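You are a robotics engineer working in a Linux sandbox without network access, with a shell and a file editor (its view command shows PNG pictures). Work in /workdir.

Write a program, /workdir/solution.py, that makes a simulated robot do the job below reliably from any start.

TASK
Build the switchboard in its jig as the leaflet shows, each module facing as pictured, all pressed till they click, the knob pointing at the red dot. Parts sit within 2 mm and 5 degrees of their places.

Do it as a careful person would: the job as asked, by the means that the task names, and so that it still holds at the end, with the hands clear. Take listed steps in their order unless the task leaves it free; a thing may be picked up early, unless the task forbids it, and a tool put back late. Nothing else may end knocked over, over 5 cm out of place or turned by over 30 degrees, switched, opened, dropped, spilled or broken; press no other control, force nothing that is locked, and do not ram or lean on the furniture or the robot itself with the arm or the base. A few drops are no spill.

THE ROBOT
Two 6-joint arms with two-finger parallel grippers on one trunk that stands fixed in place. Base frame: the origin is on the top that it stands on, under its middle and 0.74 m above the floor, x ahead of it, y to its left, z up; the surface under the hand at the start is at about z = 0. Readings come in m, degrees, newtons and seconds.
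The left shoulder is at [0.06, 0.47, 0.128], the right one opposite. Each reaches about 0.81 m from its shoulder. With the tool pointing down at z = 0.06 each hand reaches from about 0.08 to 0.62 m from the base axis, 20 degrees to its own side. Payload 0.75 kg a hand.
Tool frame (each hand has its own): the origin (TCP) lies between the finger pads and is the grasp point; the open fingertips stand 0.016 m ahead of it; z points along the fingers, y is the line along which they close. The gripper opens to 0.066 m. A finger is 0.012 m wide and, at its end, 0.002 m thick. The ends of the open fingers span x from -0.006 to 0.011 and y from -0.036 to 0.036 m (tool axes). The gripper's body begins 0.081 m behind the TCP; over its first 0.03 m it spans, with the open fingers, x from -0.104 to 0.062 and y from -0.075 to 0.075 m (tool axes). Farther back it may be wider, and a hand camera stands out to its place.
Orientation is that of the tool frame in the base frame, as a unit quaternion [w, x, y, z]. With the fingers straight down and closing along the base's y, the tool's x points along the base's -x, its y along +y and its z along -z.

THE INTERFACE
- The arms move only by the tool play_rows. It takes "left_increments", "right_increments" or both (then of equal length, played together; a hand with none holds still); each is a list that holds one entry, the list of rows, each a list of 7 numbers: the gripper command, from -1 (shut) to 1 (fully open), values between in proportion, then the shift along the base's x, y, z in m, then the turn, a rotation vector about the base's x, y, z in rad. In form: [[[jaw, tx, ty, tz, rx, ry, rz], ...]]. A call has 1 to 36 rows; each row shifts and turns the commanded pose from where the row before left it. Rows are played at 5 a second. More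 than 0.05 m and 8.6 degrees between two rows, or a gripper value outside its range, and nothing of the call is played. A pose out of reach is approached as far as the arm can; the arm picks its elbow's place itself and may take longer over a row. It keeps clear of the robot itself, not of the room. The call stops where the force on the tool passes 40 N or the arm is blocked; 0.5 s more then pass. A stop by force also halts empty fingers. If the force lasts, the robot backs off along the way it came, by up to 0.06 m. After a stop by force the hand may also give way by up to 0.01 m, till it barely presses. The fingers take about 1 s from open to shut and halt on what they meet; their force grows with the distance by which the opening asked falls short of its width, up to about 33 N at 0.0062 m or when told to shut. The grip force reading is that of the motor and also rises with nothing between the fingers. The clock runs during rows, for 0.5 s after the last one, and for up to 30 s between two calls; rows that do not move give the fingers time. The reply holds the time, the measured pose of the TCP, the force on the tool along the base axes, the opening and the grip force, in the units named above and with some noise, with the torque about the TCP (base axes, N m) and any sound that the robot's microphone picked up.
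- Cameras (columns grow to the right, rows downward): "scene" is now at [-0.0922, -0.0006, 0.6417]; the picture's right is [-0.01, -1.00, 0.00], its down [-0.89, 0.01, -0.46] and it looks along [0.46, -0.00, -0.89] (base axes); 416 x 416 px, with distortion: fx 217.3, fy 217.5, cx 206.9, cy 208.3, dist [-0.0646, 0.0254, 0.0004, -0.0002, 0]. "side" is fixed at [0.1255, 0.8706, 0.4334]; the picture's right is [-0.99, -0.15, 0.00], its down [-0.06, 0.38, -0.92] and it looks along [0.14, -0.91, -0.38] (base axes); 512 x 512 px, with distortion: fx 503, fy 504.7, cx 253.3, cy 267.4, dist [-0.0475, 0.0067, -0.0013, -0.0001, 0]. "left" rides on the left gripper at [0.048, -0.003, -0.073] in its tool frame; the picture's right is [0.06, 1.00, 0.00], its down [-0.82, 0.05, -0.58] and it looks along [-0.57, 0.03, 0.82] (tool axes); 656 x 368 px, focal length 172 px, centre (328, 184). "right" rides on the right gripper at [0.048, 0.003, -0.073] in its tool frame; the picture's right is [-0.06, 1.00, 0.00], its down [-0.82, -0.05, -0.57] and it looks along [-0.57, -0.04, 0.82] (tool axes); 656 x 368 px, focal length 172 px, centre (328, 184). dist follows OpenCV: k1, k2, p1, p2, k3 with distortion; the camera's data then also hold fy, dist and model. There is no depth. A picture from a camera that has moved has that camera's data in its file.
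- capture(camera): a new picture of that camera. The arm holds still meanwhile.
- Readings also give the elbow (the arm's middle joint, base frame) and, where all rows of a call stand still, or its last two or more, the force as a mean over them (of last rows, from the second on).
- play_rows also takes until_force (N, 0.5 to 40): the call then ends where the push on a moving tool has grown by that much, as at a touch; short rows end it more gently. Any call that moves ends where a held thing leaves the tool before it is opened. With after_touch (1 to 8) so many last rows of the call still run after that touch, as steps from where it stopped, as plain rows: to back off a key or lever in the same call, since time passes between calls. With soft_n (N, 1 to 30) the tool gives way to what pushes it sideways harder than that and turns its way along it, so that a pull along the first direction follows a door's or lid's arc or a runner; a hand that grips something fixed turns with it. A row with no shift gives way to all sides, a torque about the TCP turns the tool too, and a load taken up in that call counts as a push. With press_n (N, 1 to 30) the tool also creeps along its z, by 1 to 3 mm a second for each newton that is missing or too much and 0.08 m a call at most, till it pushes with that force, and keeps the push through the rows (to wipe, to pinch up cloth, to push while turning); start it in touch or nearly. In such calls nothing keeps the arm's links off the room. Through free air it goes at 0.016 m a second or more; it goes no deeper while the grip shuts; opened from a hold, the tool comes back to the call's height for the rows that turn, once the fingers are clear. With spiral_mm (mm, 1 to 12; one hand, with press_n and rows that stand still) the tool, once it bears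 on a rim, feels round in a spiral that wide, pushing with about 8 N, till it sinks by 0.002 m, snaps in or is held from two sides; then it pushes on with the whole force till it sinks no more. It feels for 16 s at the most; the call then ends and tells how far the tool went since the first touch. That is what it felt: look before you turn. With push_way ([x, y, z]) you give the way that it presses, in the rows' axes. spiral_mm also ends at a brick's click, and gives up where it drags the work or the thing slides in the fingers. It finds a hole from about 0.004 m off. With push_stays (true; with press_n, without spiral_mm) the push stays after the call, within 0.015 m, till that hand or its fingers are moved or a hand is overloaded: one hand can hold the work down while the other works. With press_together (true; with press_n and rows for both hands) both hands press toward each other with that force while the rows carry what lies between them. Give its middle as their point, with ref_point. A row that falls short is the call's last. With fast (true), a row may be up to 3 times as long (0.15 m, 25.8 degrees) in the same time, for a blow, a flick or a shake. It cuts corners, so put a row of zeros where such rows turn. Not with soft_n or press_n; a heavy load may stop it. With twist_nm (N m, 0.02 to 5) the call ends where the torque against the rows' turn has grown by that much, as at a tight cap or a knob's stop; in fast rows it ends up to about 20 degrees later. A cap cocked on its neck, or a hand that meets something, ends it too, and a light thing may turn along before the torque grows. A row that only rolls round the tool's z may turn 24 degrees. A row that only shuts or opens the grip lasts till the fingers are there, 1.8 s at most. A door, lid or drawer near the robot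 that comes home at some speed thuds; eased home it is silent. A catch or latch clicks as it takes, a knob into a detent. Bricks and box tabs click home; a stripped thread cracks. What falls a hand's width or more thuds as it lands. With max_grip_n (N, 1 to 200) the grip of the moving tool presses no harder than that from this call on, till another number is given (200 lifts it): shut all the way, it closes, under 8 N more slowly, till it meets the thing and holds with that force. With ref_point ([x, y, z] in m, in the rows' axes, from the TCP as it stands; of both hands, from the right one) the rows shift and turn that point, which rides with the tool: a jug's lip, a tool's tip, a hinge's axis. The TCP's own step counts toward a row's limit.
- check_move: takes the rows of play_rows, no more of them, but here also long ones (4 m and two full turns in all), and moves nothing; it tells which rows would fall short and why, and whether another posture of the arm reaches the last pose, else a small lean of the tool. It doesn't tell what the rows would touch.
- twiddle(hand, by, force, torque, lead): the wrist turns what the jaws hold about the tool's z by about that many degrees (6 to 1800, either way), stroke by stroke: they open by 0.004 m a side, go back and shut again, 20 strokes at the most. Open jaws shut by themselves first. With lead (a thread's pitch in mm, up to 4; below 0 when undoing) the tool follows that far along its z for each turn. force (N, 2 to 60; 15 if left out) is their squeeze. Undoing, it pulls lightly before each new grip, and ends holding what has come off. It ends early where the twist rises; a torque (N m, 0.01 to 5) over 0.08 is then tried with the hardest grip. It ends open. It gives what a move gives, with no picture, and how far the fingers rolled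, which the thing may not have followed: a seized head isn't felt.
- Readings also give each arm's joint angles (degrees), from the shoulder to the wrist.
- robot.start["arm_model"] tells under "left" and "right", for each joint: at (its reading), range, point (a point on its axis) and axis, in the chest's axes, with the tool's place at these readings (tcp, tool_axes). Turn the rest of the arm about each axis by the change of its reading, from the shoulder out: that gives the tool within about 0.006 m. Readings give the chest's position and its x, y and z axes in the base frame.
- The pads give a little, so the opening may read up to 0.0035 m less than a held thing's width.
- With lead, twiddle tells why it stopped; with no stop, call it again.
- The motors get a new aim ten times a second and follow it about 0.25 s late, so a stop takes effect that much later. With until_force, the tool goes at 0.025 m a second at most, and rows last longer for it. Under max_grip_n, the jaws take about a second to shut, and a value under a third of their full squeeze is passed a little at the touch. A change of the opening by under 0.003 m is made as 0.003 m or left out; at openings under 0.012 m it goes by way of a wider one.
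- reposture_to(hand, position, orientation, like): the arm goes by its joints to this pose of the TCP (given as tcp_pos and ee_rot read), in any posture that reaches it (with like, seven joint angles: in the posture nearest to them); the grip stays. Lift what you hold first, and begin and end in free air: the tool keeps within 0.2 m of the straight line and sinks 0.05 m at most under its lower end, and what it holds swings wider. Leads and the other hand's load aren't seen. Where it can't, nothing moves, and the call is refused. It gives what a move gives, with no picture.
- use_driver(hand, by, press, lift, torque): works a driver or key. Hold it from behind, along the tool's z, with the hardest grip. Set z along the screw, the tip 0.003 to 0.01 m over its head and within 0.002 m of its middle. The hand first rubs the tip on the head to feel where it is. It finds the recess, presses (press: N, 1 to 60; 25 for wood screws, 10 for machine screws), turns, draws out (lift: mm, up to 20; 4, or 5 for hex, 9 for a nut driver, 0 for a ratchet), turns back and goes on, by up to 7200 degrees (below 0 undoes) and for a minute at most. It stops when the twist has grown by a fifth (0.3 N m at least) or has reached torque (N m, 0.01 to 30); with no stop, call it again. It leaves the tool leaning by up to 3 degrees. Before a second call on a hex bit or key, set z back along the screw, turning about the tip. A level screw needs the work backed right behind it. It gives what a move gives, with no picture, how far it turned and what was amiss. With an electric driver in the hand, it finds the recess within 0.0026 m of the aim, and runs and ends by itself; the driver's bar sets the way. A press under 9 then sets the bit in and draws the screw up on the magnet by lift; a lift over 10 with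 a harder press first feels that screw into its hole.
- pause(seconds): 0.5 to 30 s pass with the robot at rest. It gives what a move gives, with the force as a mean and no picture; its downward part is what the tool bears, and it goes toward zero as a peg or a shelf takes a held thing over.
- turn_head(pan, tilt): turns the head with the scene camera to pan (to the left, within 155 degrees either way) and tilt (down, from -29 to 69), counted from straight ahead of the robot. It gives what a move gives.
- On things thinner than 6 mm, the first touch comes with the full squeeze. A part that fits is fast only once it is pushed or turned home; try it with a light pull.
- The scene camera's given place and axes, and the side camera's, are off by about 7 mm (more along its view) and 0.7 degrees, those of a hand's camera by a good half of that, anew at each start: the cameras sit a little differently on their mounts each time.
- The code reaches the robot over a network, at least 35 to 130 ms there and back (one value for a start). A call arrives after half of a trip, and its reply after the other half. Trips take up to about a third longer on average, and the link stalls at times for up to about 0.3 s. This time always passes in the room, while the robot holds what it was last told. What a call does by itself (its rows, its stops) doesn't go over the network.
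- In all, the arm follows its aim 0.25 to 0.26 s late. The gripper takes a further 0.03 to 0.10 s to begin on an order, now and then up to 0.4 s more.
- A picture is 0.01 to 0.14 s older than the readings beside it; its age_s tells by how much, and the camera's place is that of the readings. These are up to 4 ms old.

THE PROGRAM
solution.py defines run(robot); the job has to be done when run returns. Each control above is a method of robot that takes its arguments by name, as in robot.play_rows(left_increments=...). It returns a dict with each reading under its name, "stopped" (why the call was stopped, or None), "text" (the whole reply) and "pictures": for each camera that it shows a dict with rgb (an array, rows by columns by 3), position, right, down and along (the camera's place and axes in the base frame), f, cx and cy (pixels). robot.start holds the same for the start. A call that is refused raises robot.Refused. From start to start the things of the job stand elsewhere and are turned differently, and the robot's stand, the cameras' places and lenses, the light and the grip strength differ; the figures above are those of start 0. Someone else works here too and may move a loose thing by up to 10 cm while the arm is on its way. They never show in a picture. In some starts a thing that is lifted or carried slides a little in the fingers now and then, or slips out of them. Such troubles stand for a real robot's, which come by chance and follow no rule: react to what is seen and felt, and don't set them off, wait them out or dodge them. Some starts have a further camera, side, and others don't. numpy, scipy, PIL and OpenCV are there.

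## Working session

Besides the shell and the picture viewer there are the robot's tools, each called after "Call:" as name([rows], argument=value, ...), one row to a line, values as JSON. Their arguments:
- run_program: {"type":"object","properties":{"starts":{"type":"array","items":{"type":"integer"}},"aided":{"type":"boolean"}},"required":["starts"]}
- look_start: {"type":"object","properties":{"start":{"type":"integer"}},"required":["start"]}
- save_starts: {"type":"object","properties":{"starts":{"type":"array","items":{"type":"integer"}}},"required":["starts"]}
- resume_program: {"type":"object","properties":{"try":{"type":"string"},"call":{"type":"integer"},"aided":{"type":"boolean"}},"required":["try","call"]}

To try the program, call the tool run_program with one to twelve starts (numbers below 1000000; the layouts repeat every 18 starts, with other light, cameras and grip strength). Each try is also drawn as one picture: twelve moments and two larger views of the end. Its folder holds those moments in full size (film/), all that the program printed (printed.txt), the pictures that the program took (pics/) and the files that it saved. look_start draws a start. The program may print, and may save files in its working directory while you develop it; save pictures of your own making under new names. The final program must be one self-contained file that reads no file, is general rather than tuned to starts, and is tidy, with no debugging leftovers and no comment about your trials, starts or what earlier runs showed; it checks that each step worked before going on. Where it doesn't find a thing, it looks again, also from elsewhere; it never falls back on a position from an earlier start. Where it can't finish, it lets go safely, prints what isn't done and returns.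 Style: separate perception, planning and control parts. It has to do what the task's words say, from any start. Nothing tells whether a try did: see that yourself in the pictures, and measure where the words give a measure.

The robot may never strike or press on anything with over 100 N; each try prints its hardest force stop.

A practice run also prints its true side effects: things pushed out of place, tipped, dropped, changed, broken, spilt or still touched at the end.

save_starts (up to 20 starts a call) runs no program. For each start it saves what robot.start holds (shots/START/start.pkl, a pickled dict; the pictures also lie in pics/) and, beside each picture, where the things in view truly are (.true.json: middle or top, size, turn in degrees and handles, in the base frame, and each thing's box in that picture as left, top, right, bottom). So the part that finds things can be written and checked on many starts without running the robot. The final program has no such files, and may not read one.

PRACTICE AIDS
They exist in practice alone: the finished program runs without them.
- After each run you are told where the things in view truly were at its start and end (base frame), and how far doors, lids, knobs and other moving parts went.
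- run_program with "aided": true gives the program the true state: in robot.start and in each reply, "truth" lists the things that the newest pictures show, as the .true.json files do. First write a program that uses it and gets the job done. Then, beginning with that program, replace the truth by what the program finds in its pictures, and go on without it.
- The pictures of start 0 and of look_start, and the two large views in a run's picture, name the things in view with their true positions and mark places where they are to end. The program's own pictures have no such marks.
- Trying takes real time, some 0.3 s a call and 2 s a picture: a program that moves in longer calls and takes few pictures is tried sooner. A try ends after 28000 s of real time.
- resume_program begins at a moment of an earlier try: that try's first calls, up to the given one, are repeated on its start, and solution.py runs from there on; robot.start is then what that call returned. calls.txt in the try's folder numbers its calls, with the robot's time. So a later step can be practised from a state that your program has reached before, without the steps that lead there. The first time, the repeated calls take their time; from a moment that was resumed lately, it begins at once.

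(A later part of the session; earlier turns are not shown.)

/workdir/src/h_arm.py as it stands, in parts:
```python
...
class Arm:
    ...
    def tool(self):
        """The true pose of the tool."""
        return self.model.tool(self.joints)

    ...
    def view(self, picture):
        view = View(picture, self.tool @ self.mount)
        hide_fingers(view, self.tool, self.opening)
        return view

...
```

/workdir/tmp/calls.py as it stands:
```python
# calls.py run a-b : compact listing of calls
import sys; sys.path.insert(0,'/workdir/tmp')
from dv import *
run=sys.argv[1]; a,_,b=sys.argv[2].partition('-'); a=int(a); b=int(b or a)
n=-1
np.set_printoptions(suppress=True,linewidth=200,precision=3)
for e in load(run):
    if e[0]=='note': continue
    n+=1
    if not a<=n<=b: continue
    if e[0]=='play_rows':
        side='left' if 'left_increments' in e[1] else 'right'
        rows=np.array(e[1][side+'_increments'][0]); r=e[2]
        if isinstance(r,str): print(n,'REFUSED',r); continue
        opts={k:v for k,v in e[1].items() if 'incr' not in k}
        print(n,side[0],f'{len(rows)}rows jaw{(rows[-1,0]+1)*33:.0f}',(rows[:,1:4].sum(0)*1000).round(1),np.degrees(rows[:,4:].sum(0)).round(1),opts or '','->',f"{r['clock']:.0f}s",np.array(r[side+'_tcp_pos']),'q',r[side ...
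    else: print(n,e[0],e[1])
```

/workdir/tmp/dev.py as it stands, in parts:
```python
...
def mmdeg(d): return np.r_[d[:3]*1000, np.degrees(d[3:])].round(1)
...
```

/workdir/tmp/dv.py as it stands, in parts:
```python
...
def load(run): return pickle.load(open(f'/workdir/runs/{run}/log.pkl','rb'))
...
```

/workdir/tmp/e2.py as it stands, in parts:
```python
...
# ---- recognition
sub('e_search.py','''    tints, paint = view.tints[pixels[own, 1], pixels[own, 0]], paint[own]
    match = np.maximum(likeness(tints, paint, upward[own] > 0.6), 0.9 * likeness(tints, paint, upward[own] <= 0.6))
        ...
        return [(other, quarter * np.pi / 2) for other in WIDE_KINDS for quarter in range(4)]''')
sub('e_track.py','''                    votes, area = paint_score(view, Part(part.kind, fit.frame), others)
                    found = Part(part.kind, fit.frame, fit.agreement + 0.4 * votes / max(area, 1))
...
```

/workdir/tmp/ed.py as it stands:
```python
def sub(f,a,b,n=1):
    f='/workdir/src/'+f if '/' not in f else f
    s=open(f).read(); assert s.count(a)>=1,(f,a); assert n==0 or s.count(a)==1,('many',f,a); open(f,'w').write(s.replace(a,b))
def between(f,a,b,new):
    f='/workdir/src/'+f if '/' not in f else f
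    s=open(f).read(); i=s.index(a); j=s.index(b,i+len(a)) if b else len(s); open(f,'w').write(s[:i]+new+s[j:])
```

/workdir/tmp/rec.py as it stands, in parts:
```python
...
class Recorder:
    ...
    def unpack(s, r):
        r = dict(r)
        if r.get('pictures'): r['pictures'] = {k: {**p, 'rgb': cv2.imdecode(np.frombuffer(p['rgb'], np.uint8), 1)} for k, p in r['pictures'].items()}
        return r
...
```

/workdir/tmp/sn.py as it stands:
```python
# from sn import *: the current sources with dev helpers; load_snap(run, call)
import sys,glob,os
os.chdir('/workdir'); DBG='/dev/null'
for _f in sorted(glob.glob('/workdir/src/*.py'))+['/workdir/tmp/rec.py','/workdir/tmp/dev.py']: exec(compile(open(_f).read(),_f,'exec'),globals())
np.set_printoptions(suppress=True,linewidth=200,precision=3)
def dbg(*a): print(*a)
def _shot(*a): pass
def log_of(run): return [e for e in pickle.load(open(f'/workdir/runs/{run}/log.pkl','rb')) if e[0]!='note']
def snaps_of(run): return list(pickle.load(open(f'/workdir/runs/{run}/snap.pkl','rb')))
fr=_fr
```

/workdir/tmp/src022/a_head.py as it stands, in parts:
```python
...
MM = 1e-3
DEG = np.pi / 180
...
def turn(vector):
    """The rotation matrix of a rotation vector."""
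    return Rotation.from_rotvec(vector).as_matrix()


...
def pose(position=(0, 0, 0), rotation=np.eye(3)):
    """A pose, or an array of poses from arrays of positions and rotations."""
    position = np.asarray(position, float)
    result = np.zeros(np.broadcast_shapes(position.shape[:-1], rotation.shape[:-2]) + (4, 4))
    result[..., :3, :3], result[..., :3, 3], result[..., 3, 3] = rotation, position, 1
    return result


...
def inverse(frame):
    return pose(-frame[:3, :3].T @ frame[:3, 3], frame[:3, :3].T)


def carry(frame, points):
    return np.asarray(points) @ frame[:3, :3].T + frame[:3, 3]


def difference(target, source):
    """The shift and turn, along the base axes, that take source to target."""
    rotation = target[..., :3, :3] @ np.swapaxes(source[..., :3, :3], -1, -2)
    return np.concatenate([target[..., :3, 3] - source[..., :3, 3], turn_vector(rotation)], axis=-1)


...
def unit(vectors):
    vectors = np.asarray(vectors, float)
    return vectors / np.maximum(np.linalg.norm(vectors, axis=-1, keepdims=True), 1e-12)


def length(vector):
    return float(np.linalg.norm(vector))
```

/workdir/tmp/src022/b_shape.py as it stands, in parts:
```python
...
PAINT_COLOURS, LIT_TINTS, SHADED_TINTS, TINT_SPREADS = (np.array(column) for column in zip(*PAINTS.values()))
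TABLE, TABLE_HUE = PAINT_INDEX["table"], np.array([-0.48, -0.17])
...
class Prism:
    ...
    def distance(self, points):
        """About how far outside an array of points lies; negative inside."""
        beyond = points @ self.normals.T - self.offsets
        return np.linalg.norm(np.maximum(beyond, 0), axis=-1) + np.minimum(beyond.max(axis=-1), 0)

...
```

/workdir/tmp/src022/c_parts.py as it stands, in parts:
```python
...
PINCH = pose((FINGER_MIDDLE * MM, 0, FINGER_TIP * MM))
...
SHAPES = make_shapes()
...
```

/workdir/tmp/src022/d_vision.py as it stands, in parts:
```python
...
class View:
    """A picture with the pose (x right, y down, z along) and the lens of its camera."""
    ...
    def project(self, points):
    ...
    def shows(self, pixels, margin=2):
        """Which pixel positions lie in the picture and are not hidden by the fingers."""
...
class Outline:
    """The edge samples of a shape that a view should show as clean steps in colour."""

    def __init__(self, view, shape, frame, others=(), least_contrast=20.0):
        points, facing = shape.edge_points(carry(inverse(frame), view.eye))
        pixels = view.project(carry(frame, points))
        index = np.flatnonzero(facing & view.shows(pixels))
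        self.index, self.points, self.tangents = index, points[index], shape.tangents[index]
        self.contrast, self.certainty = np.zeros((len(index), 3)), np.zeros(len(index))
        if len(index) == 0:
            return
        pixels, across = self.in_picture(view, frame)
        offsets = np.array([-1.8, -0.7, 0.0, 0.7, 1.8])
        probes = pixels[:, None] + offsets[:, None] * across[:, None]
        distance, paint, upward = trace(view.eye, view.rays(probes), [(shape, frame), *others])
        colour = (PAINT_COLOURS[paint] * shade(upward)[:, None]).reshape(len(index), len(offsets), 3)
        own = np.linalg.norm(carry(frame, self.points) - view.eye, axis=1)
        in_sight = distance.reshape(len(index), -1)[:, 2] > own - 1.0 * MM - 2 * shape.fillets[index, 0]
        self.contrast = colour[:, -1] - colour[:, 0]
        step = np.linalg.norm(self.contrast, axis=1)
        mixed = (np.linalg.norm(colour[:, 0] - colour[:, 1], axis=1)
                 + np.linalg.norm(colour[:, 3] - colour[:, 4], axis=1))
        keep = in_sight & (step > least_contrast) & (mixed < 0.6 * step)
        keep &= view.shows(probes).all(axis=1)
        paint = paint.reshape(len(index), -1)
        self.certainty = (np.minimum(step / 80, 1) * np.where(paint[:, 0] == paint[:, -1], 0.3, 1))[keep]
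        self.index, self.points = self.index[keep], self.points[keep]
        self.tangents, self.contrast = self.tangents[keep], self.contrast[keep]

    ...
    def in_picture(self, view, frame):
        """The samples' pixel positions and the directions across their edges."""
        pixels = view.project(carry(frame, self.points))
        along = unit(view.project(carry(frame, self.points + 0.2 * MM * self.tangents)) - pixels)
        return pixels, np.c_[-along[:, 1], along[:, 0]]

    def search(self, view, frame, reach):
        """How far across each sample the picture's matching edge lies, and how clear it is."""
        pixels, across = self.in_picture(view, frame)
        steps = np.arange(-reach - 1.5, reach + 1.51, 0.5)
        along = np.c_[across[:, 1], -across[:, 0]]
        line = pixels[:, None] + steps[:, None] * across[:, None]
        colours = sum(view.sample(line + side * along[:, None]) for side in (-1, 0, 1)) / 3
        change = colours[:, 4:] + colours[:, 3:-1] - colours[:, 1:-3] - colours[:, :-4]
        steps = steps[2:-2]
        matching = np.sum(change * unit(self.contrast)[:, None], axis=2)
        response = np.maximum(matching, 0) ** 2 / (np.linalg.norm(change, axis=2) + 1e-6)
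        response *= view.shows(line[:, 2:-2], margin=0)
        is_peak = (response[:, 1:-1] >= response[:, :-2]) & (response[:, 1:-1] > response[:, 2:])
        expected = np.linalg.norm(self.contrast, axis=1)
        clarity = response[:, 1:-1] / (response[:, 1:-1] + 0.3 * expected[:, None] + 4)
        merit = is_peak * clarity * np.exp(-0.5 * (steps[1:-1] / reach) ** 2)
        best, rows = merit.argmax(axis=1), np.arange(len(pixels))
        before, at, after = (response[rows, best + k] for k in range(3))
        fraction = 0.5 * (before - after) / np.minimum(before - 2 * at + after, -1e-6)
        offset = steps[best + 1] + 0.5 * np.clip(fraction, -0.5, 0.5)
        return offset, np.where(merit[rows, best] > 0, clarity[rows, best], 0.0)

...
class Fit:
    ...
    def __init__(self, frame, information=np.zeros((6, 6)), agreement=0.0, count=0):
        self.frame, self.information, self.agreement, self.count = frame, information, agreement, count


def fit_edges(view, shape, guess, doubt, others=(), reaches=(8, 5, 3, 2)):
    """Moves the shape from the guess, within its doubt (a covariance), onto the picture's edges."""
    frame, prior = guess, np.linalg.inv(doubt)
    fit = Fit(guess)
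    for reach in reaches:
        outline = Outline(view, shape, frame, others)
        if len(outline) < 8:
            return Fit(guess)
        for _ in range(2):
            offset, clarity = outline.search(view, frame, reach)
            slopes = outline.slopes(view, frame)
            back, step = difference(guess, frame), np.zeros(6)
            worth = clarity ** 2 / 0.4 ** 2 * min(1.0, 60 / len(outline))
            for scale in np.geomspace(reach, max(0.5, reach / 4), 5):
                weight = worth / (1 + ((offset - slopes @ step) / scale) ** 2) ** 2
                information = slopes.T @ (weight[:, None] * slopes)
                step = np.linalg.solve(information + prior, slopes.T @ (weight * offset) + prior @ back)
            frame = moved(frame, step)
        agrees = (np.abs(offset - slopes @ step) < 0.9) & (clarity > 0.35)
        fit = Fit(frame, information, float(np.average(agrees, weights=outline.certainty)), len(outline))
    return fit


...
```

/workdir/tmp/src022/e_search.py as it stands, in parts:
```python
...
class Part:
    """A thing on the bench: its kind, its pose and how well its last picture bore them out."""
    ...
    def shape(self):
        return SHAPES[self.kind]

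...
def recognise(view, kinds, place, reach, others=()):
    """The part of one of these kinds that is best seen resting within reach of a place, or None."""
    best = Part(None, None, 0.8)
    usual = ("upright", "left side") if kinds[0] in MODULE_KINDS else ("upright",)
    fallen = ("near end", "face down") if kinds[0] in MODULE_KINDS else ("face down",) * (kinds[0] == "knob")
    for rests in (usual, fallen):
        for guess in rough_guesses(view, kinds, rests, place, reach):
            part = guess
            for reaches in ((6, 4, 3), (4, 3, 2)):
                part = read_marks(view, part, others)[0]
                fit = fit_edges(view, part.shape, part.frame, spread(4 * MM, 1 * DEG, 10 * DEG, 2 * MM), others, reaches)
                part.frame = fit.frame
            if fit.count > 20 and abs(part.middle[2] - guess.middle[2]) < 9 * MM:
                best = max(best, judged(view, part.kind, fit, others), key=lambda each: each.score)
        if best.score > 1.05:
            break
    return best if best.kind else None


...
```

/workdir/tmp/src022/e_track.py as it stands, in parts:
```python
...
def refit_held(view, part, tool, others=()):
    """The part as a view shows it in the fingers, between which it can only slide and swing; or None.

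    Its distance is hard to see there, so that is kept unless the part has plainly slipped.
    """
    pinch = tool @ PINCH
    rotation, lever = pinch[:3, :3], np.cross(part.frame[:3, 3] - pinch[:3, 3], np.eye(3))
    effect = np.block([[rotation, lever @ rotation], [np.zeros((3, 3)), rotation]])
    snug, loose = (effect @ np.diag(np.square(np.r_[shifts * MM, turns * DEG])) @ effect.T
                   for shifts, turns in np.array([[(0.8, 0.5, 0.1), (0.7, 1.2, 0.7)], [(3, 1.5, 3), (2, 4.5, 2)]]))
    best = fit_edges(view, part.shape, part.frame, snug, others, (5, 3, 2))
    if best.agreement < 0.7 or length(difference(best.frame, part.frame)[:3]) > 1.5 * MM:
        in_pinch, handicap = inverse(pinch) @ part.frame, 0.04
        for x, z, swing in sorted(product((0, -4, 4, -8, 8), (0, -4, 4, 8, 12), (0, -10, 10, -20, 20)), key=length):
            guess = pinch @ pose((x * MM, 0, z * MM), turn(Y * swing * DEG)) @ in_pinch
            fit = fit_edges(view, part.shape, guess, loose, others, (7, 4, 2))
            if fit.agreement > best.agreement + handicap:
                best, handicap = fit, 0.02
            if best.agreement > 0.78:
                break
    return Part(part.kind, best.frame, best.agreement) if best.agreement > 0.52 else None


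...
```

Call:
resume_program(try="022_start9", call=487)

```text
start 9: the program crashed; ended at 770 s after 36 calls; force stops 1, the hardest at 42 N; side effects: board plate is still touched; picture: runs/023_start9/film.png
truly, at the start (base frame, m): module grid middle [0.164, 0.186, 0.005], turned 77.0 degrees; pilot light middle [0.48, -0.114, 0.011], turned -93.0 degrees; rocker switch middle [0.224, -0.164, 0.011], turned 78.0 degrees; rocker switch middle [0.163, -0.299, 0.011], turned 64.0 degrees; rocker switch middle [0.34, -0.184, 0.011], turned 94.0 degrees; fan regulator middle [0.354, -0.287, 0.019], turned -69.0 degrees; outlet module middle [0.453, -0.288, 0.015], turned -87.0 degrees; regulator knob middle [0.407, -0.17, 0.007], turned 67.0 degrees; face plate middle [0.38, 0.411, 0.005], turned -107.0 degrees; switchboard leaflet middle [0.646, 0.035, 0.133], turned -93.0 degrees
truly, at the end (base frame, m): module grid middle [0.338, 0.02, 0.035], turned -90.0 degrees; pilot light middle [0.338, 0.1, 0.038], turned 90.0 degrees; rocker switch middle [0.338, 0.054, 0.039], turned -90.0 degrees; rocker switch middle [0.338, 0.031, 0.039], turned -90.0 degrees; rocker switch middle [0.338, 0.077, 0.039], turned -90.0 degrees; fan regulator middle [0.339, -0.003, 0.041], turned -90.0 degrees; outlet module middle [0.339, -0.049, 0.037], turned -90.0 degrees; regulator knob middle [0.407, -0.17, 0.007], turned 67.0 degrees; face plate middle [0.338, 0.02, 0.045], turned 90.0 degrees; switchboard leaflet middle [0.646, 0.035, 0.133], turned -93.0 degrees
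Traceback (most recent call last):
  File "solution.py", line 2155, in run
    try: _replay_run(robot)
         ~~~~~~~~~~~^^^^^^^
  File "solution.py", line 2112, in run
    try: _plain_run(R)
         ~~~~~~~~~~^^^
  File "solution.py", line 2149, in _plain_run
    if 'experiment' in globals(): return experiment(job)
                                         ~~~~~~~~~~^^^^^
  File "solution.py", line 2165, in experiment
    board=job.fitter._press(arm,part,in_board@pose((x*MM,0,0)),board)
  File "solution.py", line 2074, in new
    r = old(*a, **k)
  File "solution.py", line 1917, in _press
    self._push(arm, board @ home, HARDEST_PUSH)
    ~~~~~~~~~~^^^^^^^^^^^^^^^^^^^^^^^^^^^^^^^^^
  File "solution.py", line 2074, in new
    r = old(*a, **k)
  File "solution.py", line 1905, in _push
    arm.bear(home, [force - 1.5, force])
    ~~~~~~~~^^^^^^^^^^^^^^^^^^^^^^^^^^^^
  File "solution.py", line 2074, in new
    r = old(*a, **k)
  File "solution.py", line 1555, in bear
    self.follow_joints(joints + np.outer(forces, levers * self.GIVE_PER_TORQUE), free=False)
    ~~~~~~~~~~~~~~~~~~^^^^^^^^^^^^^^^^^^^^^^^^^^^^^^^^^^^^^^^^^^^^^^^^^^^^^^^^^^^^^^^^^^^^^^
  File "solution.py", line 1533, in follow_joints
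    self._send(aims, rest, **options)
    ~~~~~~~~~~^^^^^^^^^^^^^^^^^^^^^^^
  File "solution.py", line 1522, in _send
    raise Mishap(f"the {self.side} arm " + ("was stopped" if reply["stopped"] else "fell short"))
<run_path>.Mishap: the left arm was stopped
```

```bash
cd /workdir; head -50 runs/023_start9/dbg.txt | cut -c1-150; python3 tmp/calls.py 023_start9 506-523 | cut -c1-260; ls runs/022*/held.pkl
```

```text
#487 725s PRESS AT 0
#487 725s  press
#489 727s    refit plate -> plate 0.97 [-0.4 -0.2 -0.4  0.1 -1.9  0. ]
#489 727s    sight board [ 0.2 -0.8  0.  -0.   0.4  0. ] part in board [ 1.2  0.4 39.1  1.7 -0.1 -0. ]
#492 732s      bear 3.0 [-0.9  0.1  1.6  0.2  0.1  0.2] [-3.   3.4 11.7] 4
#492 732s   pushed [-0.9  0.1  1.6  0.2  0.1  0.2] [-3.   3.4 11.7] clicks 4
#494 733s    refit plate -> plate 0.99 [-0.2  0.7  0.1  0.3  1.3  0. ]
#494 733s    sight board [-0.1  0.1  0.1 -0.3  0.3 -0. ] part in board [ 0.4  0.2 39.2  0.4  0.2  0. ]
#494 733s PRESS AT -70
#494 733s  press
#496 736s    refit plate -> plate 0.98 [-0.2 -0.   0.1 -0.4  0.5  0. ]
#496 736s    sight board [ 0.6  0.8  0.1  0.4 -0.6  0. ] part in board [ 0.5  0.  39.3 -0.2 -0.3  0. ]
#499 741s      bear 3.0 [-1.4 -0.5  1.  -0.1  0.2 -0.2] [-1.3  0.4 11.1] 4
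#500 742s      bear 6.0 [-1.4 -0.5  1.  -0.1  0.2 -0.2] [-2.5  2.7 14.3] 4
#501 743s      bear 9.0 [-1.4 -0.5  0.9 -0.1  0.2 -0.2] [-0.1 -1.7 19.2] 4
#502 744s      bear 12.0 [-1.4 -0.5  0.9 -0.2  0.1 -0.2] [-0.8 -1.2 20.2] 4
#503 745s      bear 15.0 [-1.5 -0.4  0.9 -0.2  0.1 -0.2] [ 1.5 -3.9 24.6] 4
#504 746s      bear 18.0 [-1.5 -0.4  0.9 -0.1  0.2 -0.2] [-1.5  0.3 25.4] 4
#505 747s      bear 21.0 [-1.5 -0.4  0.8 -0.2  0.1 -0.2] [-1.3 -0.8 31.7] 4
#506 748s      bear 24.0 [-1.5 -0.4  0.9 -0.2  0.1 -0.2] [-2.   1.5 28.9] 4
#507 749s      bear 27.0 [-1.6 -0.3  0.8 -0.1 -0.  -0.2] [-1.6  0.1 32.4] 4
#508 750s      bear 30.0 [-1.7 -0.3  0.8 -0.1 -0.  -0.2] [ 0.2 -2.1 36.9] 4
#508 750s   pushed [-1.7 -0.3  0.8 -0.1 -0.  -0.2] [ 0.2 -2.1 36.9] clicks 4
#510 752s    refit plate -> plate 0.98 [ 0.2  0.6  0.4  0.2 -0.1  0.1]
#510 752s    sight board [-0.7  0.  -0.4 -0.3  0.2 -0. ] part in board [-0.1  0.2 39.7 -0.1 -0.   0.1]
#510 752s PRESS AT 70
#510 752s  press
#512 757s    refit plate -> plate 0.99 [ 0.1 -0.1 -0.4 -0.1  1.  -0. ]
#512 757s    sight board [-0.3  0.1  0.4  0.2 -0.1 -0. ] part in board [ 0.   0.2 39.3 -1.1 -0.1  0. ]
#514 761s      bear 3.0 [-5.4 10.   1.6 -0.  -0.  -0.7] [-7.1 13.3  6.2] 4
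#515 762s      bear 6.0 [-4.9  9.6  1.4  0.1  0.2 -0.6] [ 0.1 -0.5 15.1] 4
#516 763s      bear 9.0 [-4.9  9.6  1.5  0.1 -0.  -0.6] [ 2.4 -2.7 20. ] 4
#517 764s      bear 12.0 [-5.   9.5  1.5  0.1 -0.  -0.6] [-6.9 12.  16. ] 4
#518 765s      bear 15.0 [-4.9  9.4  1.4  0.4  0.2 -0.6] [-8.2 14.  17.7] 4
#519 766s      bear 18.0 [-4.9  9.4  1.4  0.4 -0.  -0.6] [-8.4 14.2 19.8] 4
#520 767s      bear 21.0 [-5.   9.4  1.3  0.4 -0.  -0.6] [-4.8  6.6 27.1] 4
#521 768s      bear 24.0 [-5.   9.4  1.2  0.4  0.1 -0.6] [-6.2 10.1 28.1] 4
#522 769s      bear 27.0 [-5.   9.4  1.3  0.4  0.1 -0.6] [-9.3 15.6 27.6] 4
#523 770s Traceback (most recent call last):
  File "solution.py", line 2112, in run
    try: _plain_run(R)
         ~~~~~~~~~~^^^
  File "solution.py", line 2149, in _plain_run
    if 'experiment' in globals(): return experiment(job)
                                         ~~~~~~~~~~^^^^^
  File "solution.py", line 2165, in experiment
    board=job.fitter._press(arm,part,in_board@pose((x*MM,0,0)),board)
  File "solution.py", line 2074, in new
    r = old(*a, **k)
  File "solution.py", line 1917, in _press
506 l 2rows jaw64 [-1.5  2.1 -3.6] [ 0.7  0.5 -0. ]  -> 748s [ 0.337  0.089  0.066] q [53.7, 27.4, 0.0, 82.2, 0.8, 71.0, -34.6] F [-2.0, 1.5, 28.9] w63.5  
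507 l 2rows jaw64 [-0.9  1.2 -3.6] [ 0.4  0.3 -0. ]  -> 749s [ 0.337  0.089  0.066] q [53.7, 27.4, 0.0, 82.2, 0.7, 71.0, -34.5] F [-1.6, 0.1, 32.4] w63.5  
508 l 2rows jaw64 [-0.9  1.2 -3.6] [ 0.4  0.3 -0. ]  -> 750s [ 0.337  0.089  0.066] q [53.7, 27.4, 0.0, 82.2, 0.7, 71.0, -34.5] F [0.2, -2.1, 36.9] w63.5  
509 l 5rows jaw64 [  7.8 -13.2  99.1] [-6.5 -4.7 -0.3]  -> 752s [ 0.336  0.09   0.105] q [53.7, 25.1, 0.0, 78.4, 0.7, 77.6, -34.5] F [0.0, 0.6, -3.1] w63.5  
510 capture {'camera': 'left'}
511 l 21rows jaw64 [  -8.2 -130.3  -33.6] [ 0.7  1.2 -0.6]  -> 757s [ 0.33  -0.041  0.09 ] q [61.7, 55.1, 0.0, 27.6, 1.3, 97.4, -26.7] F [0.0, 1.6, 1.6] w63.5  
512 capture {'camera': 'left'}
513 l 5rows jaw64 [  4.3   4.4 -17.3] [ 1.  -0.4  0.7]  -> 760s [ 0.331 -0.037  0.068] q [61.7, 55.0, 0.0, 31.9, 0.6, 94.5, -26.3] F [-2.2, 0.2, 3.1] w63.0  
514 l 2rows jaw64 [  1.4  -4.2 -10.6] [ 0.3  0.5 -0.7]  -> 761s [ 0.333 -0.041  0.068] q [61.6, 56.1, 0.0, 29.9, 0.8, 94.7, -27.3] F [-7.1, 13.3, 6.2] w63.7  
515 l 2rows jaw64 [-1.   0.4 -5.3] [ 0.5  0.3  0.2]  -> 762s [ 0.334 -0.041  0.068] q [61.6, 56.8, 0.0, 28.5, 0.8, 95.5, -27.1] F [0.1, -0.5, 15.1] w63.5  
516 l 2rows jaw64 [-1.2  0.3 -5.4] [ 0.7  0.1 -0.1]  -> 763s [ 0.334 -0.041  0.068] q [61.6, 56.8, 0.0, 28.6, 0.7, 95.4, -27.0] F [2.4, -2.7, 20.0] w63.5  
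517 l 2rows jaw64 [-1.3  0.3 -5.3] [ 0.4  0.5 -0.1]  -> 764s [ 0.334 -0.041  0.068] q [61.6, 56.9, 0.0, 28.4, 0.7, 95.6, -27.0] F [-6.9, 12.0, 16.0] w63.5  
518 l 2rows jaw64 [-0.2  1.  -5.3] [ 0.5  0.3  0. ]  -> 765s [ 0.334 -0.041  0.068] q [61.6, 57.5, 0.0, 27.2, 0.7, 96.4, -27.0] F [-8.2, 14.0, 17.7] w63.4  
519 l 2rows jaw64 [-0.3  1.  -5.3] [ 0.5  0.3  0. ]  -> 766s [ 0.334 -0.041  0.068] q [61.7, 57.6, 0.0, 26.9, 0.6, 96.6, -27.0] F [-8.4, 14.2, 19.8] w63.4  
520 l 2rows jaw64 [ 1.3  1.9 -5.3] [ 0.5  0.3  0.2]  -> 767s [ 0.334 -0.041  0.067] q [61.7, 57.6, 0.0, 27.0, 0.6, 96.5, -27.0] F [-4.8, 6.6, 27.1] w63.4  
521 l 2rows jaw64 [-0.5  1.  -5.3] [ 0.5  0.3  0. ]  -> 768s [ 0.334 -0.041  0.067] q [61.7, 57.4, 0.0, 27.4, 0.6, 96.2, -27.0] F [-6.2, 10.1, 28.1] w63.4  
522 l 2rows jaw64 [-0.5  1.  -5.3] [ 0.5  0.3  0. ]  -> 769s [ 0.334 -0.041  0.067] q [61.7, 57.5, 0.0, 27.2, 0.6, 96.4, -27.0] F [-9.3, 15.6, 27.6] w63.4  
523 l 2rows jaw64 [-0.6  1.1 -5.3] [ 0.5  0.3  0. ]  -> 770s [ 0.334 -0.041  0.068] q [61.6, 57.1, 0.0, 28.0, 0.6, 95.9, -27.0] F [4.6, -10.0, 7.7] w63.4  stopped in row 2 (left hand): the force on the tool passed its limit at 42 N (the readings
runs/022_start1/held.pkl
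runs/022_start3/held.pkl
runs/022_start4/held.pkl
runs/022_start9/held.pkl
```

```bash
cd /workdir; python3 tmp/calls.py 023_start9 488-493 | cut -c1-200; cat > tmp/e4.py <<'EOF'
from ed import *
sub('d_vision.py','''    """The edge samples of a shape that a view should show as clean steps in colour."""

    def __init__(self, view, shape, frame, others=(), least_contrast=20.0):
''','''    """The edge samples of a shape that a view should show as clean steps in colour.

    A shape in the hand's shadow may be lighter or darker than what is behind it: any step will do for it.
    """

    def __init__(self, view, shape, frame, others=(), shadowed=False):
        self.shadowed = shadowed
''')
sub('d_vision.py','''        own = np.linalg.norm(carry(frame, self.points) - view.eye, axis=1)
        in_sight = distance.reshape(len(index), -1)[:, 2] > own - 1.0 * MM - 2 * shape.fillets[index, 0]
''','''        behind = distance.reshape(len(index), -1) - np.linalg.norm(carry(frame, self.points) - view.eye, axis=1)[:, None]
        in_sight = behind[:, 2] > -1.0 * MM - 2 * shape.fillets[index, 0]
        paint = paint.reshape(len(index), -1)
        if shadowed:
            paint[behind > 8 * MM], colour[behind > 8 * MM] = TABLE, PAINT_COLOURS[TABLE]
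''')
sub('d_vision.py','''(step > least_contrast)''','''(step > 20)''')
sub('d_vision.py','''        paint = paint.reshape(len(index), -1)
        self.certainty''','''        self.certainty''')
sub('d_vision.py','''        matching = np.sum(change * unit(self.contrast)[:, None], axis=2)
        response = np.maximum(matching, 0) ** 2 / (np.linalg.norm(change, axis=2) + 1e-6)
        response *= view.shows(line[:, 2:-2], margin=0)
''','''        response, expected = np.linalg.norm(change, axis=2), np.linalg.norm(self.contrast, axis=1)
        if self.shadowed:
            expected = np.minimum(expected, 60)
        else:
            response *= np.maximum(np.sum(unit(change) * unit(self.contrast)[:, None], axis=2), 0) ** 2
        response *= view.shows(line[:, 2:-2], margin=0)
''')
sub('d_vision.py','''        expected = np.linalg.norm(self.contrast, axis=1)
        clarity''','''        clarity''')
sub('d_vision.py','''reaches=(8, 5, 3, 2)):
    """Moves''','''reaches=(8, 5, 3, 2), shadowed=False):
    """Moves''')
sub('d_vision.py','Outline(view, shape, frame, others)\n','Outline(view, shape, frame, others, shadowed)\n')
sub('d_vision.py','''outline.certainty)), len(outline))''','''outline.certainty)), outline.certainty.sum())''')
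sub('d_vision.py','''        self.frame, self.information, self.agreement, self.count = frame, information, agreement, count
''','''        self.frame, self.information, self.agreement, self.count = frame, information, agreement, count
        self.evidence = count * (agreement - 0.4)
''')
sub('e_search.py','fit.count > 20','fit.count > 12')
between('e_track.py','''    best = fit_edges(view, part.shape, part.frame, snug''','''    return Part(part.kind, best.frame, best.agreement) if best.agreement > 0.52''','''    best = fit_edges(view, part.shape, part.frame, snug, others, (3, 2, 2), shadowed=True)
    if best.agreement < 0.75 or length(difference(best.frame, part.frame)[:3]) > 1.5 * MM:
        in_pinch, handicap = inverse(pinch) @ part.frame, 1.15
        for x, z, swing in sorted(product((0, -2.5, 2.5, -6, 6), (0, -4, 4, 8, 12), (0, -8, 8, -18, 18)), key=length):
            guess = pinch @ pose((x * MM, 0, z * MM), turn(Y * swing * DEG)) @ in_pinch
            fit = fit_edges(view, part.shape, guess, loose, others, (5, 3, 2), shadowed=True)
            if fit.evidence > max(best.evidence, 0) * handicap:
                best, handicap = fit, 1.04
            if best.agreement > 0.85:
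                break
''')
EOF
cd tmp; python3 e4.py; cat > h1.py <<'EOF'
from sn import *
import time
def records(run):
    L=log_of(run); H=pickle.load(open(f'/workdir/runs/{run}/held.pkl','rb')); last=None
    for h in H:
        pic=list(Recorder.unpack(None,L[h['call']][2])['pictures'].values())[0]; v=View(pic,h['frame']); v.hidden=np.uint8(h['hidden'])
        side=L[h['call']][1]['camera']; key=side+'_increments'
        h['first']=last is None or any(e[0]=='play_rows' and key in e[1] and e[1][key][0][-1][0]>-0.99 for e in L[last:h['call']]) or side!=ls
        last,ls=h['call'],side; h['view']=v
        yield h
def slip(a,b,tool):
    p=tool@PINCH; return mmdeg(difference(inverse(p)@a@inverse(b)@p,np.eye(4)))
if __name__=='__main__':
  def dbg(*a): pass
  rng=np.random.default_rng(0)
  for run in sys.argv[2:]:
    S=[];E=[];t0=time.time()
    for h in records(run):
        before=h['before'] if h['first'] else h['tool']@intool
        r=refit_held(h['view'],Part(h['kind'],before),h['tool'],h['others'])
        if r is None: print(run,h['call'],h['kind'],'NONE'); intool=inverse(h['tool'])@before; continue
        intool=inverse(h['tool'])@r.frame; s=slip(r.frame,before,h['tool']); S.append(np.r_[s,r.score,h['first']])
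        if r.score<.66 or np.abs(s[:3]).max()>(2 if h['first'] else 1) or np.abs(s[3:]).max()>(3 if h['first'] else 2): print(run,h['call'],h['kind'],'first'*h['first'],round(r.score,2),s)
        if sys.argv[1]=='p' and h['call']%2:
            p=h['tool']@PINCH; d=rng.uniform(-1,1,3)*(3,4,8)
            g=p@pose((d[0]*MM,0,d[1]*MM),turn(Y*d[2]*DEG))@inverse(p)@r.frame
            q=refit_held(h['view'],Part(h['kind'],g),h['tool'],h['others']); e=slip(q.frame,r.frame,h['tool']) if q else np.full(6,99); E.append(e)
            if abs(e[0])>1.5 or abs(e[2])>2.5 or abs(e[4])>4: print('    perturbed',h['call'],h['kind'],d.round(1),'->',e,q and round(q.score,2),round(r.score,2))
    S=np.array(S); print(run,len(S),'std later',S[S[:,7]==0,:6].std(0),'score',S[:,6].mean().round(2),S[:,6].min().round(2),f'{time.time()-t0:.0f}s')
    if E: print('   perturbed median',np.median(np.abs(E),0),len(E))
EOF
python3 h1.py n 022_start3 022_start1 > h1a.txt & python3 h1.py n 022_start4 022_start9; wait; cat h1a.txt
```

```text
488 l 7rows jaw64 [ -0.2   0.2 -55.3] [ 3.6  1.7  0.6]  -> 727s [ 0.339  0.018  0.091] q [58.1, 38.7, 0.0, 57.7, 0.6, 83.8, -30.1] F [0.9, -2.0, 2.2] w63.5  
489 capture {'camera': 'left'}
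490 l 3rows jaw64 [  0.7   1.  -15.7] [ 0.2  0.7  0.2]  -> 729s [ 0.339  0.018  0.076] q [58.1, 39.2, 0.0, 59.7, 0.8, 81.5, -30.1] F [0.6, -0.9, 2.8] w63.5  
491 l 4rows jaw64 [ 0.3  0.2 -9.8] [ 0.1  0.2  0.3]  -> 731s [ 0.338  0.018  0.067] q [58.1, 40.0, 0.0, 60.2, 0.9, 80.8, -29.9] F [1.0, -3.6, 7.8] w63.4  
492 l 2rows jaw64 [-0.6  1.  -5.6] [ 0.5  0.3 -0.2]  -> 732s [ 0.338  0.018  0.067] q [58.0, 39.9, 0.0, 60.3, 1.0, 80.8, -29.9] F [-3.0, 3.4, 11.7] w63.0 snap 
493 l 4rows jaw64 [-0.2 -0.7 71.3] [-2.5 -1.6  0.2]  -> 733s [ 0.337  0.02   0.106] q [58.0, 38.7, 0.0, 55.0, 1.1, 87.7, -29.9] F [0.8, 1.0, -3.3] w63.5  
   held grid -> 1.00 slip [ 0.1  0.1  0.1 -0.1  0.   0.2]
   held grid -> 0.95 slip [-0.3  0.   0.   0.   0.2 -0. ]
   held grid -> 0.98 slip [ 0.   0.   0.  -0.  -0.1 -0. ]
   held grid -> 0.93 slip [0. 0. 0. 0. 0. 0.]
   held pilot -> 1.00 slip [-0.2  0.2  0.  -0.   0.8  0.2]
   held pilot -> 0.86 slip [-2.8 -0.  -0.8  0.6 -7.2  0.4]
022_start4 101 pilot first 0.86 [-2.8 -0.  -0.8  0.6 -7.2  0.4]
   held pilot -> 0.98 slip [ 0.   0.1  0.   0.1 -0.3  0.1]
   held pilot -> 0.97 slip [ 0.1  0.   0.   0.  -0.1  0. ]
   held pilot -> 0.92 slip [-0.  0. -0. -0.  0.  0.]
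   held pilot -> 0.97 slip [-0.  -0.   0.  -0.1 -0.2  0. ]
   held rocker -> 0.94 slip [-1.2  0.3  0.   0.6 -0.4  0.1]
   held rocker -> 0.90 slip [ 0.5  0.4  0.1 -0.   6.4 -0.2]
022_start4 165 rocker first 0.9 [ 0.5  0.4  0.1 -0.   6.4 -0.2]
   held rocker -> 0.90 slip [ 0.1 -0.   0.   0.3 -0.3 -0.1]
   held rocker -> 0.88 slip [ 0.   0.1 -0.   0.4 -0.1  0.1]
   held rocker -> 0.86 slip [-0.   0.1  0.  -0.   0.2  0.1]
   held rocker -> 0.89 slip [-0.  -0.  -0.  -0.  -0.3 -0. ]
   held rocker -> 0.97 slip [ 0.5 -0.1 -0.   0.2  0.4 -0.3]
   held rocker -> 0.93 slip [-1.1  0.   0.  -0.5 -0.6  0.5]
   held rocker -> 0.86 slip [-0.2  0.   0.  -0.2  1.2 -0.1]
   held rocker -> 0.85 slip [ 0.1 -0.   0.   0.1  0.7  0. ]
   held rocker -> 0.95 slip [ 0.3  0.   0.  -0.  -1.4 -0.3]
   held rocker -> 0.92 slip [ 1.  -0.1  0.  -0.   0.9  0.2]
   held rocker -> 0.90 slip [ 1.1 -0.1  0.8  0.   0.   0.2]
   held rocker -> 0.85 slip [-0.   0.1 -0.   0.   0.5 -0.2]
   held rocker -> 0.87 slip [ 0.3 -0.2 -0.  -0.1 -0.2  0. ]
   held rocker -> 0.87 slip [-0.   0.  -0.  -0.1  0.4 -0.3]
   held rocker -> 0.87 slip [ 0.1  0.  -0.   0.1 -0.4 -0.3]
   held rocker -> 0.87 slip [ 0.   0.  -0.   0.   0.1 -0.1]
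   held rocker -> 0.87 slip [-0.   0.  -0.  -0.2  1.2  0.3]
   held regulator -> 0.82 slip [ 0.6 -0.1  0.   0.  -0.3  0.2]
   held regulator -> 0.79 slip [-0.  -0.   0.   0.1  0.3 -0.1]
   held regulator -> 0.82 slip [ 0.  -0.  -0.   0.   0.   0.1]
   held regulator -> 0.80 slip [-0.1  0.   0.  -0.  -0.5 -0.1]
022_start4 33 std later [0.114 0.036 0.    0.12  0.563 0.147] score 0.9 0.79 2s
   held grid -> 0.86 slip [-0.   0.  -0.1 -0.1  0.2  0. ]
   held grid -> 0.94 slip [-0.2 -0.  -0.   0.   0.3 -0. ]
   held grid -> 0.91 slip [-0.  -0.  -0.  -0.1 -0.3 -0. ]
   held grid -> 0.79 slip [ 0.  -0.  -0.   0.  -0.1  0. ]
   held pilot -> 0.98 slip [-0.6  0.3 -0.   0.1  0.3 -0.2]
   held pilot -> 0.96 slip [-1.6 -0.   0.8 -0.  -1.1 -0.4]
   held pilot -> 0.97 slip [-0.2  0.  -0.  -0.1 -0.2 -0.1]
   held pilot -> 0.98 slip [ 0.  0. -0.  0.  0.  0.]
   held pilot -> 0.90 slip [ 0.   0.  -0.  -0.2  0.   0. ]
   held pilot -> 0.95 slip [-0.  -0.  -0.   0.1 -0.  -0.1]
   held rocker -> 0.99 slip [ 0.8 -0.1 -0.   0.1 -1.4 -0.2]
   held rocker -> 0.93 slip [-0.3  0.   0.   0.1 -0.1 -0.1]
   held rocker -> 0.83 slip [-0.1  0.   0.   0.2 -0.5  0. ]
   held rocker -> 0.84 slip [ 0.  -0.   0.   0.1 -0.1  0. ]
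   held rocker -> 0.92 slip [ 0.2  0.1 -0.  -0.2  0.4  0.1]
   held rocker -> 0.86 slip [-1.6 -0.1  0.   0.1  0.5 -0.3]
   held rocker -> 0.93 slip [ 0.4 -0.1  0.   0.1 -0.1 -0. ]
   held rocker -> 0.91 slip [-1.3  0.1 -0.   0.  -0.6  0.3]
   held rocker -> 0.85 slip [-0.1  0.   0.  -0.1  0.1 -0.1]
   held rocker -> 0.83 slip [ 0.  -0.   0.  -0.   0.  -0.2]
   held rocker -> 0.92 slip [ 0.1  0.  -0.  -0.2 -0.1  0.1]
   held rocker -> 0.93 slip [ 0.6 -0.1  0.  -0.3  0.2 -0.3]
   held rocker -> 0.95 slip [ 2.8 -0.2 -7.7  0.8  4.9  0.7]
022_start9 307 rocker first 0.95 [ 2.8 -0.2 -7.7  0.8  4.9  0.7]
   held rocker -> 0.83 slip [ 0.1 -0.2  0.  -0.1 -0.1  0. ]
   held rocker -> 0.89 slip [ 0.   0.1 -0.   0.   0.  -0.2]
   held rocker -> 0.91 slip [-0.   0.1  0.  -0.1 -0.  -0.3]
   held rocker -> 0.82 slip [-0.1 -0.   0.  -0.1  0.9  0.1]
   held regulator -> 0.87 slip [-1.5 -0.1  0.1  0.1 -0.1 -0.2]
   held regulator -> 0.82 slip [ 0.1 -0.   0.   0.1 -0.9  0.1]
   held regulator -> 0.81 slip [-0.   0.   0.  -0.2  0.3 -0.2]
   held regulator -> 0.77 slip [-0.   0.1  0.2 -0.4 -1.7  0.5]
   held outlet -> 0.96 slip [-1.5 -0.2  0.   0.1 -0.3  0. ]
   held outlet -> 0.91 slip [ 0.   0.1  0.  -0.1 -0.2  0.1]
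   held outlet -> 0.95 slip [-0.  -0.   0.  -0.2  0.  -0.4]
   held outlet -> 0.98 slip [ 0.2  0.   0.   0.1 -0.6  0.2]
   held plate -> 0.96 slip [-0.3  0.  -0.  -0.4  0.2 -0.1]
   held plate -> 0.92 slip [ 0.  -0.1  0.   0.  -0.   0.1]
   held plate -> 0.96 slip [-0.1 -0.   0.   0.   0.  -0. ]
   held plate -> 0.98 slip [-0.   0.1  0.   0.1  0.1 -0. ]
022_start9 39 std later [0.087 0.05  0.04  0.135 0.474 0.175] score 0.91 0.77 10s
   held grid -> 0.95 slip [-0.1  0.1 -0.  -0.6 -0.3 -0.1]
   held grid -> 0.92 slip [ 0.2 -0.1 -0.2 -0.3  0.1  0.2]
   held grid -> 0.97 slip [-0.3 -0.1 -0.1 -0.   0.1 -0.2]
   held grid -> 0.97 slip [ 0.   0.  -0.  -0.  -0.1 -0. ]
   held grid -> 0.86 slip [-0.  -0.  -0.   0.6 -0.8  0. ]
   held pilot -> 0.99 slip [ 0.1 -0.2 -0.  -0.2 -0.3  0.2]
   held pilot -> 0.85 slip [ 0.7  0.1  0.  -0.1  0.4 -0. ]
   held pilot -> 0.96 slip [-1.5  0.1  0.  -0.  -0.1 -0.2]
   held pilot -> 0.92 slip [ 0.2 -0.   0.  -0.2  2.1  0.2]
022_start3 150 pilot  0.92 [ 0.2 -0.   0.  -0.2  2.1  0.2]
   held pilot -> 0.86 slip [-0.   0.   0.  -0.3 -1.8 -0. ]
   held pilot -> 0.96 slip [ 0.1 -0.   0.  -0.   2.2 -0.1]
022_start3 157 pilot  0.96 [ 0.1 -0.   0.  -0.   2.2 -0.1]
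   held rocker -> 0.99 slip [ 2.1 -0.1  0.6 -0.1  1.3 -0.1]
022_start3 177 rocker first 0.99 [ 2.1 -0.1  0.6 -0.1  1.3 -0.1]
   held rocker -> 0.89 slip [-0.9 -0.2  0.   0.1 -0.1 -0.1]
   held rocker -> 0.87 slip [-0.2 -0.   0.   0.1 -0.1 -0. ]
   held rocker -> 0.89 slip [-0.  -0.   0.   0.1  0.1 -0. ]
   held rocker -> 0.79 slip [-0.   0.1  0.  -0.2 -0.2 -0. ]
   held rocker -> 0.94 slip [ 2.1 -0.1 -1.3 -0.3 -2.9  0.3]
022_start3 220 rocker first 0.94 [ 2.1 -0.1 -1.3 -0.3 -2.9  0.3]
   held rocker -> 0.91 slip [ 1.9 -0.6 -3.   0.   3.5 -0.2]
022_start3 239 rocker first 0.91 [ 1.9 -0.6 -3.   0.   3.5 -0.2]
   held rocker -> 0.87 slip [-0.9 -0.2 -0.   0.2 -0.1  0. ]
   held rocker -> 0.87 slip [-0.1 -0.  -0.   0.  -0.2  0. ]
   held rocker -> 0.90 slip [ 0.   0.  -0.  -0.   0.2 -0. ]
   held rocker -> 0.80 slip [-0.   0.  -0.  -0.2 -0.2 -0. ]
   held rocker -> 0.95 slip [-0.1  0.2 -0.1  0.5 -0.2 -0. ]
   held rocker -> 0.92 slip [ 0.5 -0.1  0.1  0.   4.4  0.2]
022_start3 345 rocker first 0.92 [ 0.5 -0.1  0.1  0.   4.4  0.2]
   held rocker -> 0.94 slip [ 1.4 -0.  -0.   0.2 -0.1 -0. ]
   held rocker -> 0.88 slip [ 0.1 -0.1 -0.  -0.1  0.3 -0.2]
   held rocker -> 0.86 slip [ 0.1  0.  -0.   0.  -0.6  0.2]
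   held rocker -> 0.93 slip [-0.5 -0.1 -0.   0.3  0.4 -0.1]
   held rocker -> 0.83 slip [-0.2  0.  -0.   0.   1.4 -0. ]
   held rocker -> 0.81 slip [ 0.2 -0.   0.   0.2 -1.1  0.1]
   held rocker -> 0.80 slip [-0.  -0.  -0.   0.1 -0.2  0.1]
   held rocker -> 0.83 slip [ 0.  -0.  -0.  -0.1  0.4 -0.1]
   held rocker -> 0.87 slip [ 0.   0.1 -0.   0.1 -0.1 -0. ]
   held rocker -> 0.80 slip [-0.  -0.  -0.   0.1 -0.2  0.1]
   held rocker -> 0.84 slip [ 0.1 -0.  -0.  -0.   2.  -0. ]
   held rocker -> 0.86 slip [ 0.   0.  -0.  -0.  -0.1  0.1]
   held rocker -> 0.84 slip [-0.6 -0.1 -0.  -0.1  0.8  0.1]
   held rocker -> 0.82 slip [-0.2 -0.  -0.   0.1  1.7 -0.1]
   held rocker -> 0.83 slip [ 0.1  0.  -0.  -0.1 -0.4 -0. ]
   held rocker -> 0.80 slip [ 0.1 -0.1 -0.   0.2 -0.2  0. ]
   held rocker -> 0.90 slip [ 0.  -0.1 -0.   0.2  0.8 -0. ]
   held rocker -> 0.85 slip [-0.1  0.   0.   0.1  1.4  0. ]
   held rocker -> 0.86 slip [ 0.  -0.1  0.   0.3 -0.3  0.1]
   held rocker -> 0.87 slip [-0.   0.   0.  -0.  -0.1  0. ]
   held rocker -> 0.87 slip [ 0.2 -0.1  0.   0.1  0.7  0. ]
   held rocker -> 0.82 slip [-0.2  0.  -0.   0.2  1.1 -0.1]
   held rocker -> 0.90 slip [ 0.1  0.1  0.   0.3 -0.4 -0.1]
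   held rocker -> 0.89 slip [-0.3 -0.1 -0.   0.   0.5  0. ]
   held rocker -> 0.86 slip [-0.2  0.1  0.   0.   1.4  0. ]
   held rocker -> 0.85 slip [ 0.2 -0.  -0.   0.1 -1.1  0.1]
   held rocker -> 0.89 slip [-0.3 -0.1 -0.   0.2  0.8 -0. ]
   held rocker -> 0.86 slip [-0.2  0.  -0.   0.2  1.5 -0.1]
   held rocker -> 0.89 slip [ 0.1  0.   0.   0.4 -0.4  0.1]
   held rocker -> 0.89 slip [-0.1 -0.1 -0.   0.4  0.8 -0.3]
   held rocker -> 0.84 slip [-0.2  0.   0.   0.2  1.5 -0. ]
022_start3 55 std later [0.129 0.048 0.017 0.176 0.976 0.091] score 0.88 0.79 2s
   held grid -> 0.96 slip [-0.5 -0.1  0.1  1.7 -0.3 -0.2]
   held grid -> 0.93 slip [ 0.2 -0.1 -0.  -0.1  0.3 -0.1]
   held grid -> 0.91 slip [ 0.1  0.1 -0.   0.   0.2  0. ]
   held grid -> 0.88 slip [-0.1  0.  -0.   0.  -0.3  0. ]
   held grid -> 0.92 slip [ 0.1 -0.   0.  -0.   0.2 -0.1]
   held pilot -> 0.96 slip [ 1.1 -0.   0.   0.1  0.7 -0.2]
   held pilot -> 0.98 slip [-0.1 -0.1  0.   0.1 -0.7 -0.2]
   held pilot -> 0.96 slip [-0.  -0.   0.   0.1 -0.1  0.1]
   held pilot -> 0.89 slip [ 0.   0.1  0.  -0.2 -0.  -0.1]
   held pilot -> 0.99 slip [ 0.  -0.1  0.   0.1  1.   0.1]
   held rocker -> 0.98 slip [ 0.3 -0.   0.  -0.1 -1.4  0.3]
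   held rocker -> 0.93 slip [-0.7 -0.1 -0.   0.5 -0.6 -0.1]
   held rocker -> 0.86 slip [ 0.   0.1 -0.   0.2  0.1  0.2]
   held rocker -> 0.90 slip [ 0.   0.  -0.   0.2  0.2  0.2]
   held rocker -> 0.86 slip [ 0.1 -0.1 -0.   0.2  0.1 -0.1]
   held rocker -> 0.96 slip [ 0.4 -0.   0.  -0.5 -0.6  0.5]
   held rocker -> 0.92 slip [-1.5 -0.2  0.   0.  -0.7 -0. ]
   held rocker -> 0.84 slip [-0.7  0.3  1.6  0.5  0.9 -0.1]
022_start1 197 rocker  0.84 [-0.7  0.3  1.6  0.5  0.9 -0.1]
   held rocker -> 0.85 slip [ 0.1  0.  -0.   0.1  0.1 -0. ]
   held rocker -> 0.89 slip [ 0.1  0.  -0.  -0.3 -0.1  0.3]
022_start1 20 std later [0.213 0.103 0.442 0.196 0.368 0.132] score 0.92 0.84 7s
```

```bash
cd /workdir/tmp; sed -i 's/^def dbg(\*a): print(\*a)/VERB=[0]\ndef dbg(*a):\n    if VERB[0]: print(*a)/' sn.py; grep -h "^#307 \|^#305 \|^#303 \|^#301 \|^#317 " ../runs/022_start9/dbg.txt; grep -h "^#165 \|^#101 \|^#174" ../runs/022_start4/dbg.txt; cat > h2.py <<'EOF'
from h1 import *
import dv
ims=[]
for run,call in [('022_start9',307),('022_start4',165),('022_start4',101),('022_start3',239)]:
    h=[h for h in records(run) if h['call']==call][0]; v=h['view']
    r=refit_held(v,Part(h['kind'],h['before']),h['tool'],h['others'])
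    for f in (h['before'],r.frame):
        im=cv2.resize(np.uint8(v.rgb),None,fx=3,fy=3,interpolation=cv2.INTER_CUBIC); o=Outline(v,SHAPES[h['kind']],f,(),True); px,_=o.in_picture(v,f)
        off,cl=o.search(v,f,2)
        for p,a,c in zip(px,off,cl): cv2.circle(im,tuple(int(x) for x in (p+.5)*3),1,(255,255,0) if abs(a)<.9 and c>.35 else (255,0,0),-1)
        c=(v.project(carry(f,SHAPES[h['kind']].centre))*3).astype(int) if f is h['before'] else c0; c0=c
        ims.append(im[max(c[1]-190,0):max(c[1]-190,0)+380,c[0]-190:c[0]+190])
cv2.imwrite('/workdir/tmp/a.png',np.vstack([np.hstack(ims[0::2]),np.hstack(ims[1::2])])[...,::-1])
EOF
python3 h2.py; python3 h1.py p 022_start3 022_start1 > h1a.txt & python3 h1.py p 022_start4 022_start9 | grep -v first; wait; grep -v first h1a.txt
```

```text
#301 480s    refit rocker -> rocker 0.74 [-3.3  2.8 -0.4 -0.1  0.  -0.3]
#303 482s    refit rocker -> rocker 0.72 [-5.2  5.3 -0.5  1.9  1.   1.8]
#305 486s   jaw 0 -> 43.7
#307 488s    held rocker -> 0.86 slip [-2.1  0.9 -1.6 -0.2  1.2 -0.3]
#307 488s PUT right rocker (0.200,-0.150,0.000) upright y-30
#317 504s   let go (0.202,-0.148,-0.008) upright y-30 [ 1.3 -1.6 12.2]
#101 169s    held pilot -> 0.80 slip [-1.8  0.1 -0.  -0.  -1.   0. ]
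#101 169s PUT left pilot (0.230,0.210,0.000) upright y-120
#165 267s    held rocker -> 0.85 slip [-2.2  0.9  1.8  0.5  1.2 -0.9]
#165 267s PUT left rocker (0.290,0.210,0.000) upright y60
#174 282s   let go (0.293,0.210,-0.007) upright y60 [0.3 2.2 8.4]
    perturbed 165 rocker [-1.9  2.9  0.7] -> [-1.7  0.6  2.9  0.1  1.   0.1] 0.78 0.9
022_start4 33 std later [0.114 0.036 0.    0.12  0.563 0.147] score 0.9 0.79 23s
   perturbed median [0.1 0.  0.1 0.1 0.1 0. ] 17
    perturbed 249 rocker [ 2.7 -0.3  4.1] -> [-4.   0.7  1.2  3.5 37.7 -1.9] 0.74 0.83
    perturbed 413 plate [-2.8  1.9  1.8] -> [-3.1  0.1  1.7 -0.5  0.2  0.1] 0.91 0.96
022_start9 39 std later [0.087 0.05  0.04  0.135 0.474 0.175] score 0.91 0.77 26s
   perturbed median [0.2 0.  0.4 0.2 0.2 0.1] 21
022_start3 150 pilot  0.92 [ 0.2 -0.   0.  -0.2  2.1  0.2]
022_start3 157 pilot  0.96 [ 0.1 -0.   0.  -0.   2.2 -0.1]
    perturbed 203 rocker [-2.3  1.4  2.4] -> [-4.2  1.1  5.3 -0.5 -9.4 -0.2] 0.81 0.79
    perturbed 401 rocker [ 1.8 -2.2 -7.2] -> [  1.1   0.4  -3.6   0.9 -19.7  -0.1] 0.85 0.87
022_start3 55 std later [0.129 0.048 0.017 0.176 0.976 0.091] score 0.88 0.79 40s
   perturbed median [0.1 0.  0.3 0.2 0.1 0.1] 27
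    perturbed 157 rocker [ 1.9 -0.2 -4.3] -> [ -9.3   2.1   9.5  -0.2 -23.5  -0.5] 0.88 0.86
022_start1 197 rocker  0.84 [-0.7  0.3  1.6  0.5  0.9 -0.1]
022_start1 20 std later [0.213 0.103 0.442 0.196 0.368 0.132] score 0.92 0.84 11s
   perturbed median [0.2 0.  0.3 0.2 0.5 0. ] 9
```

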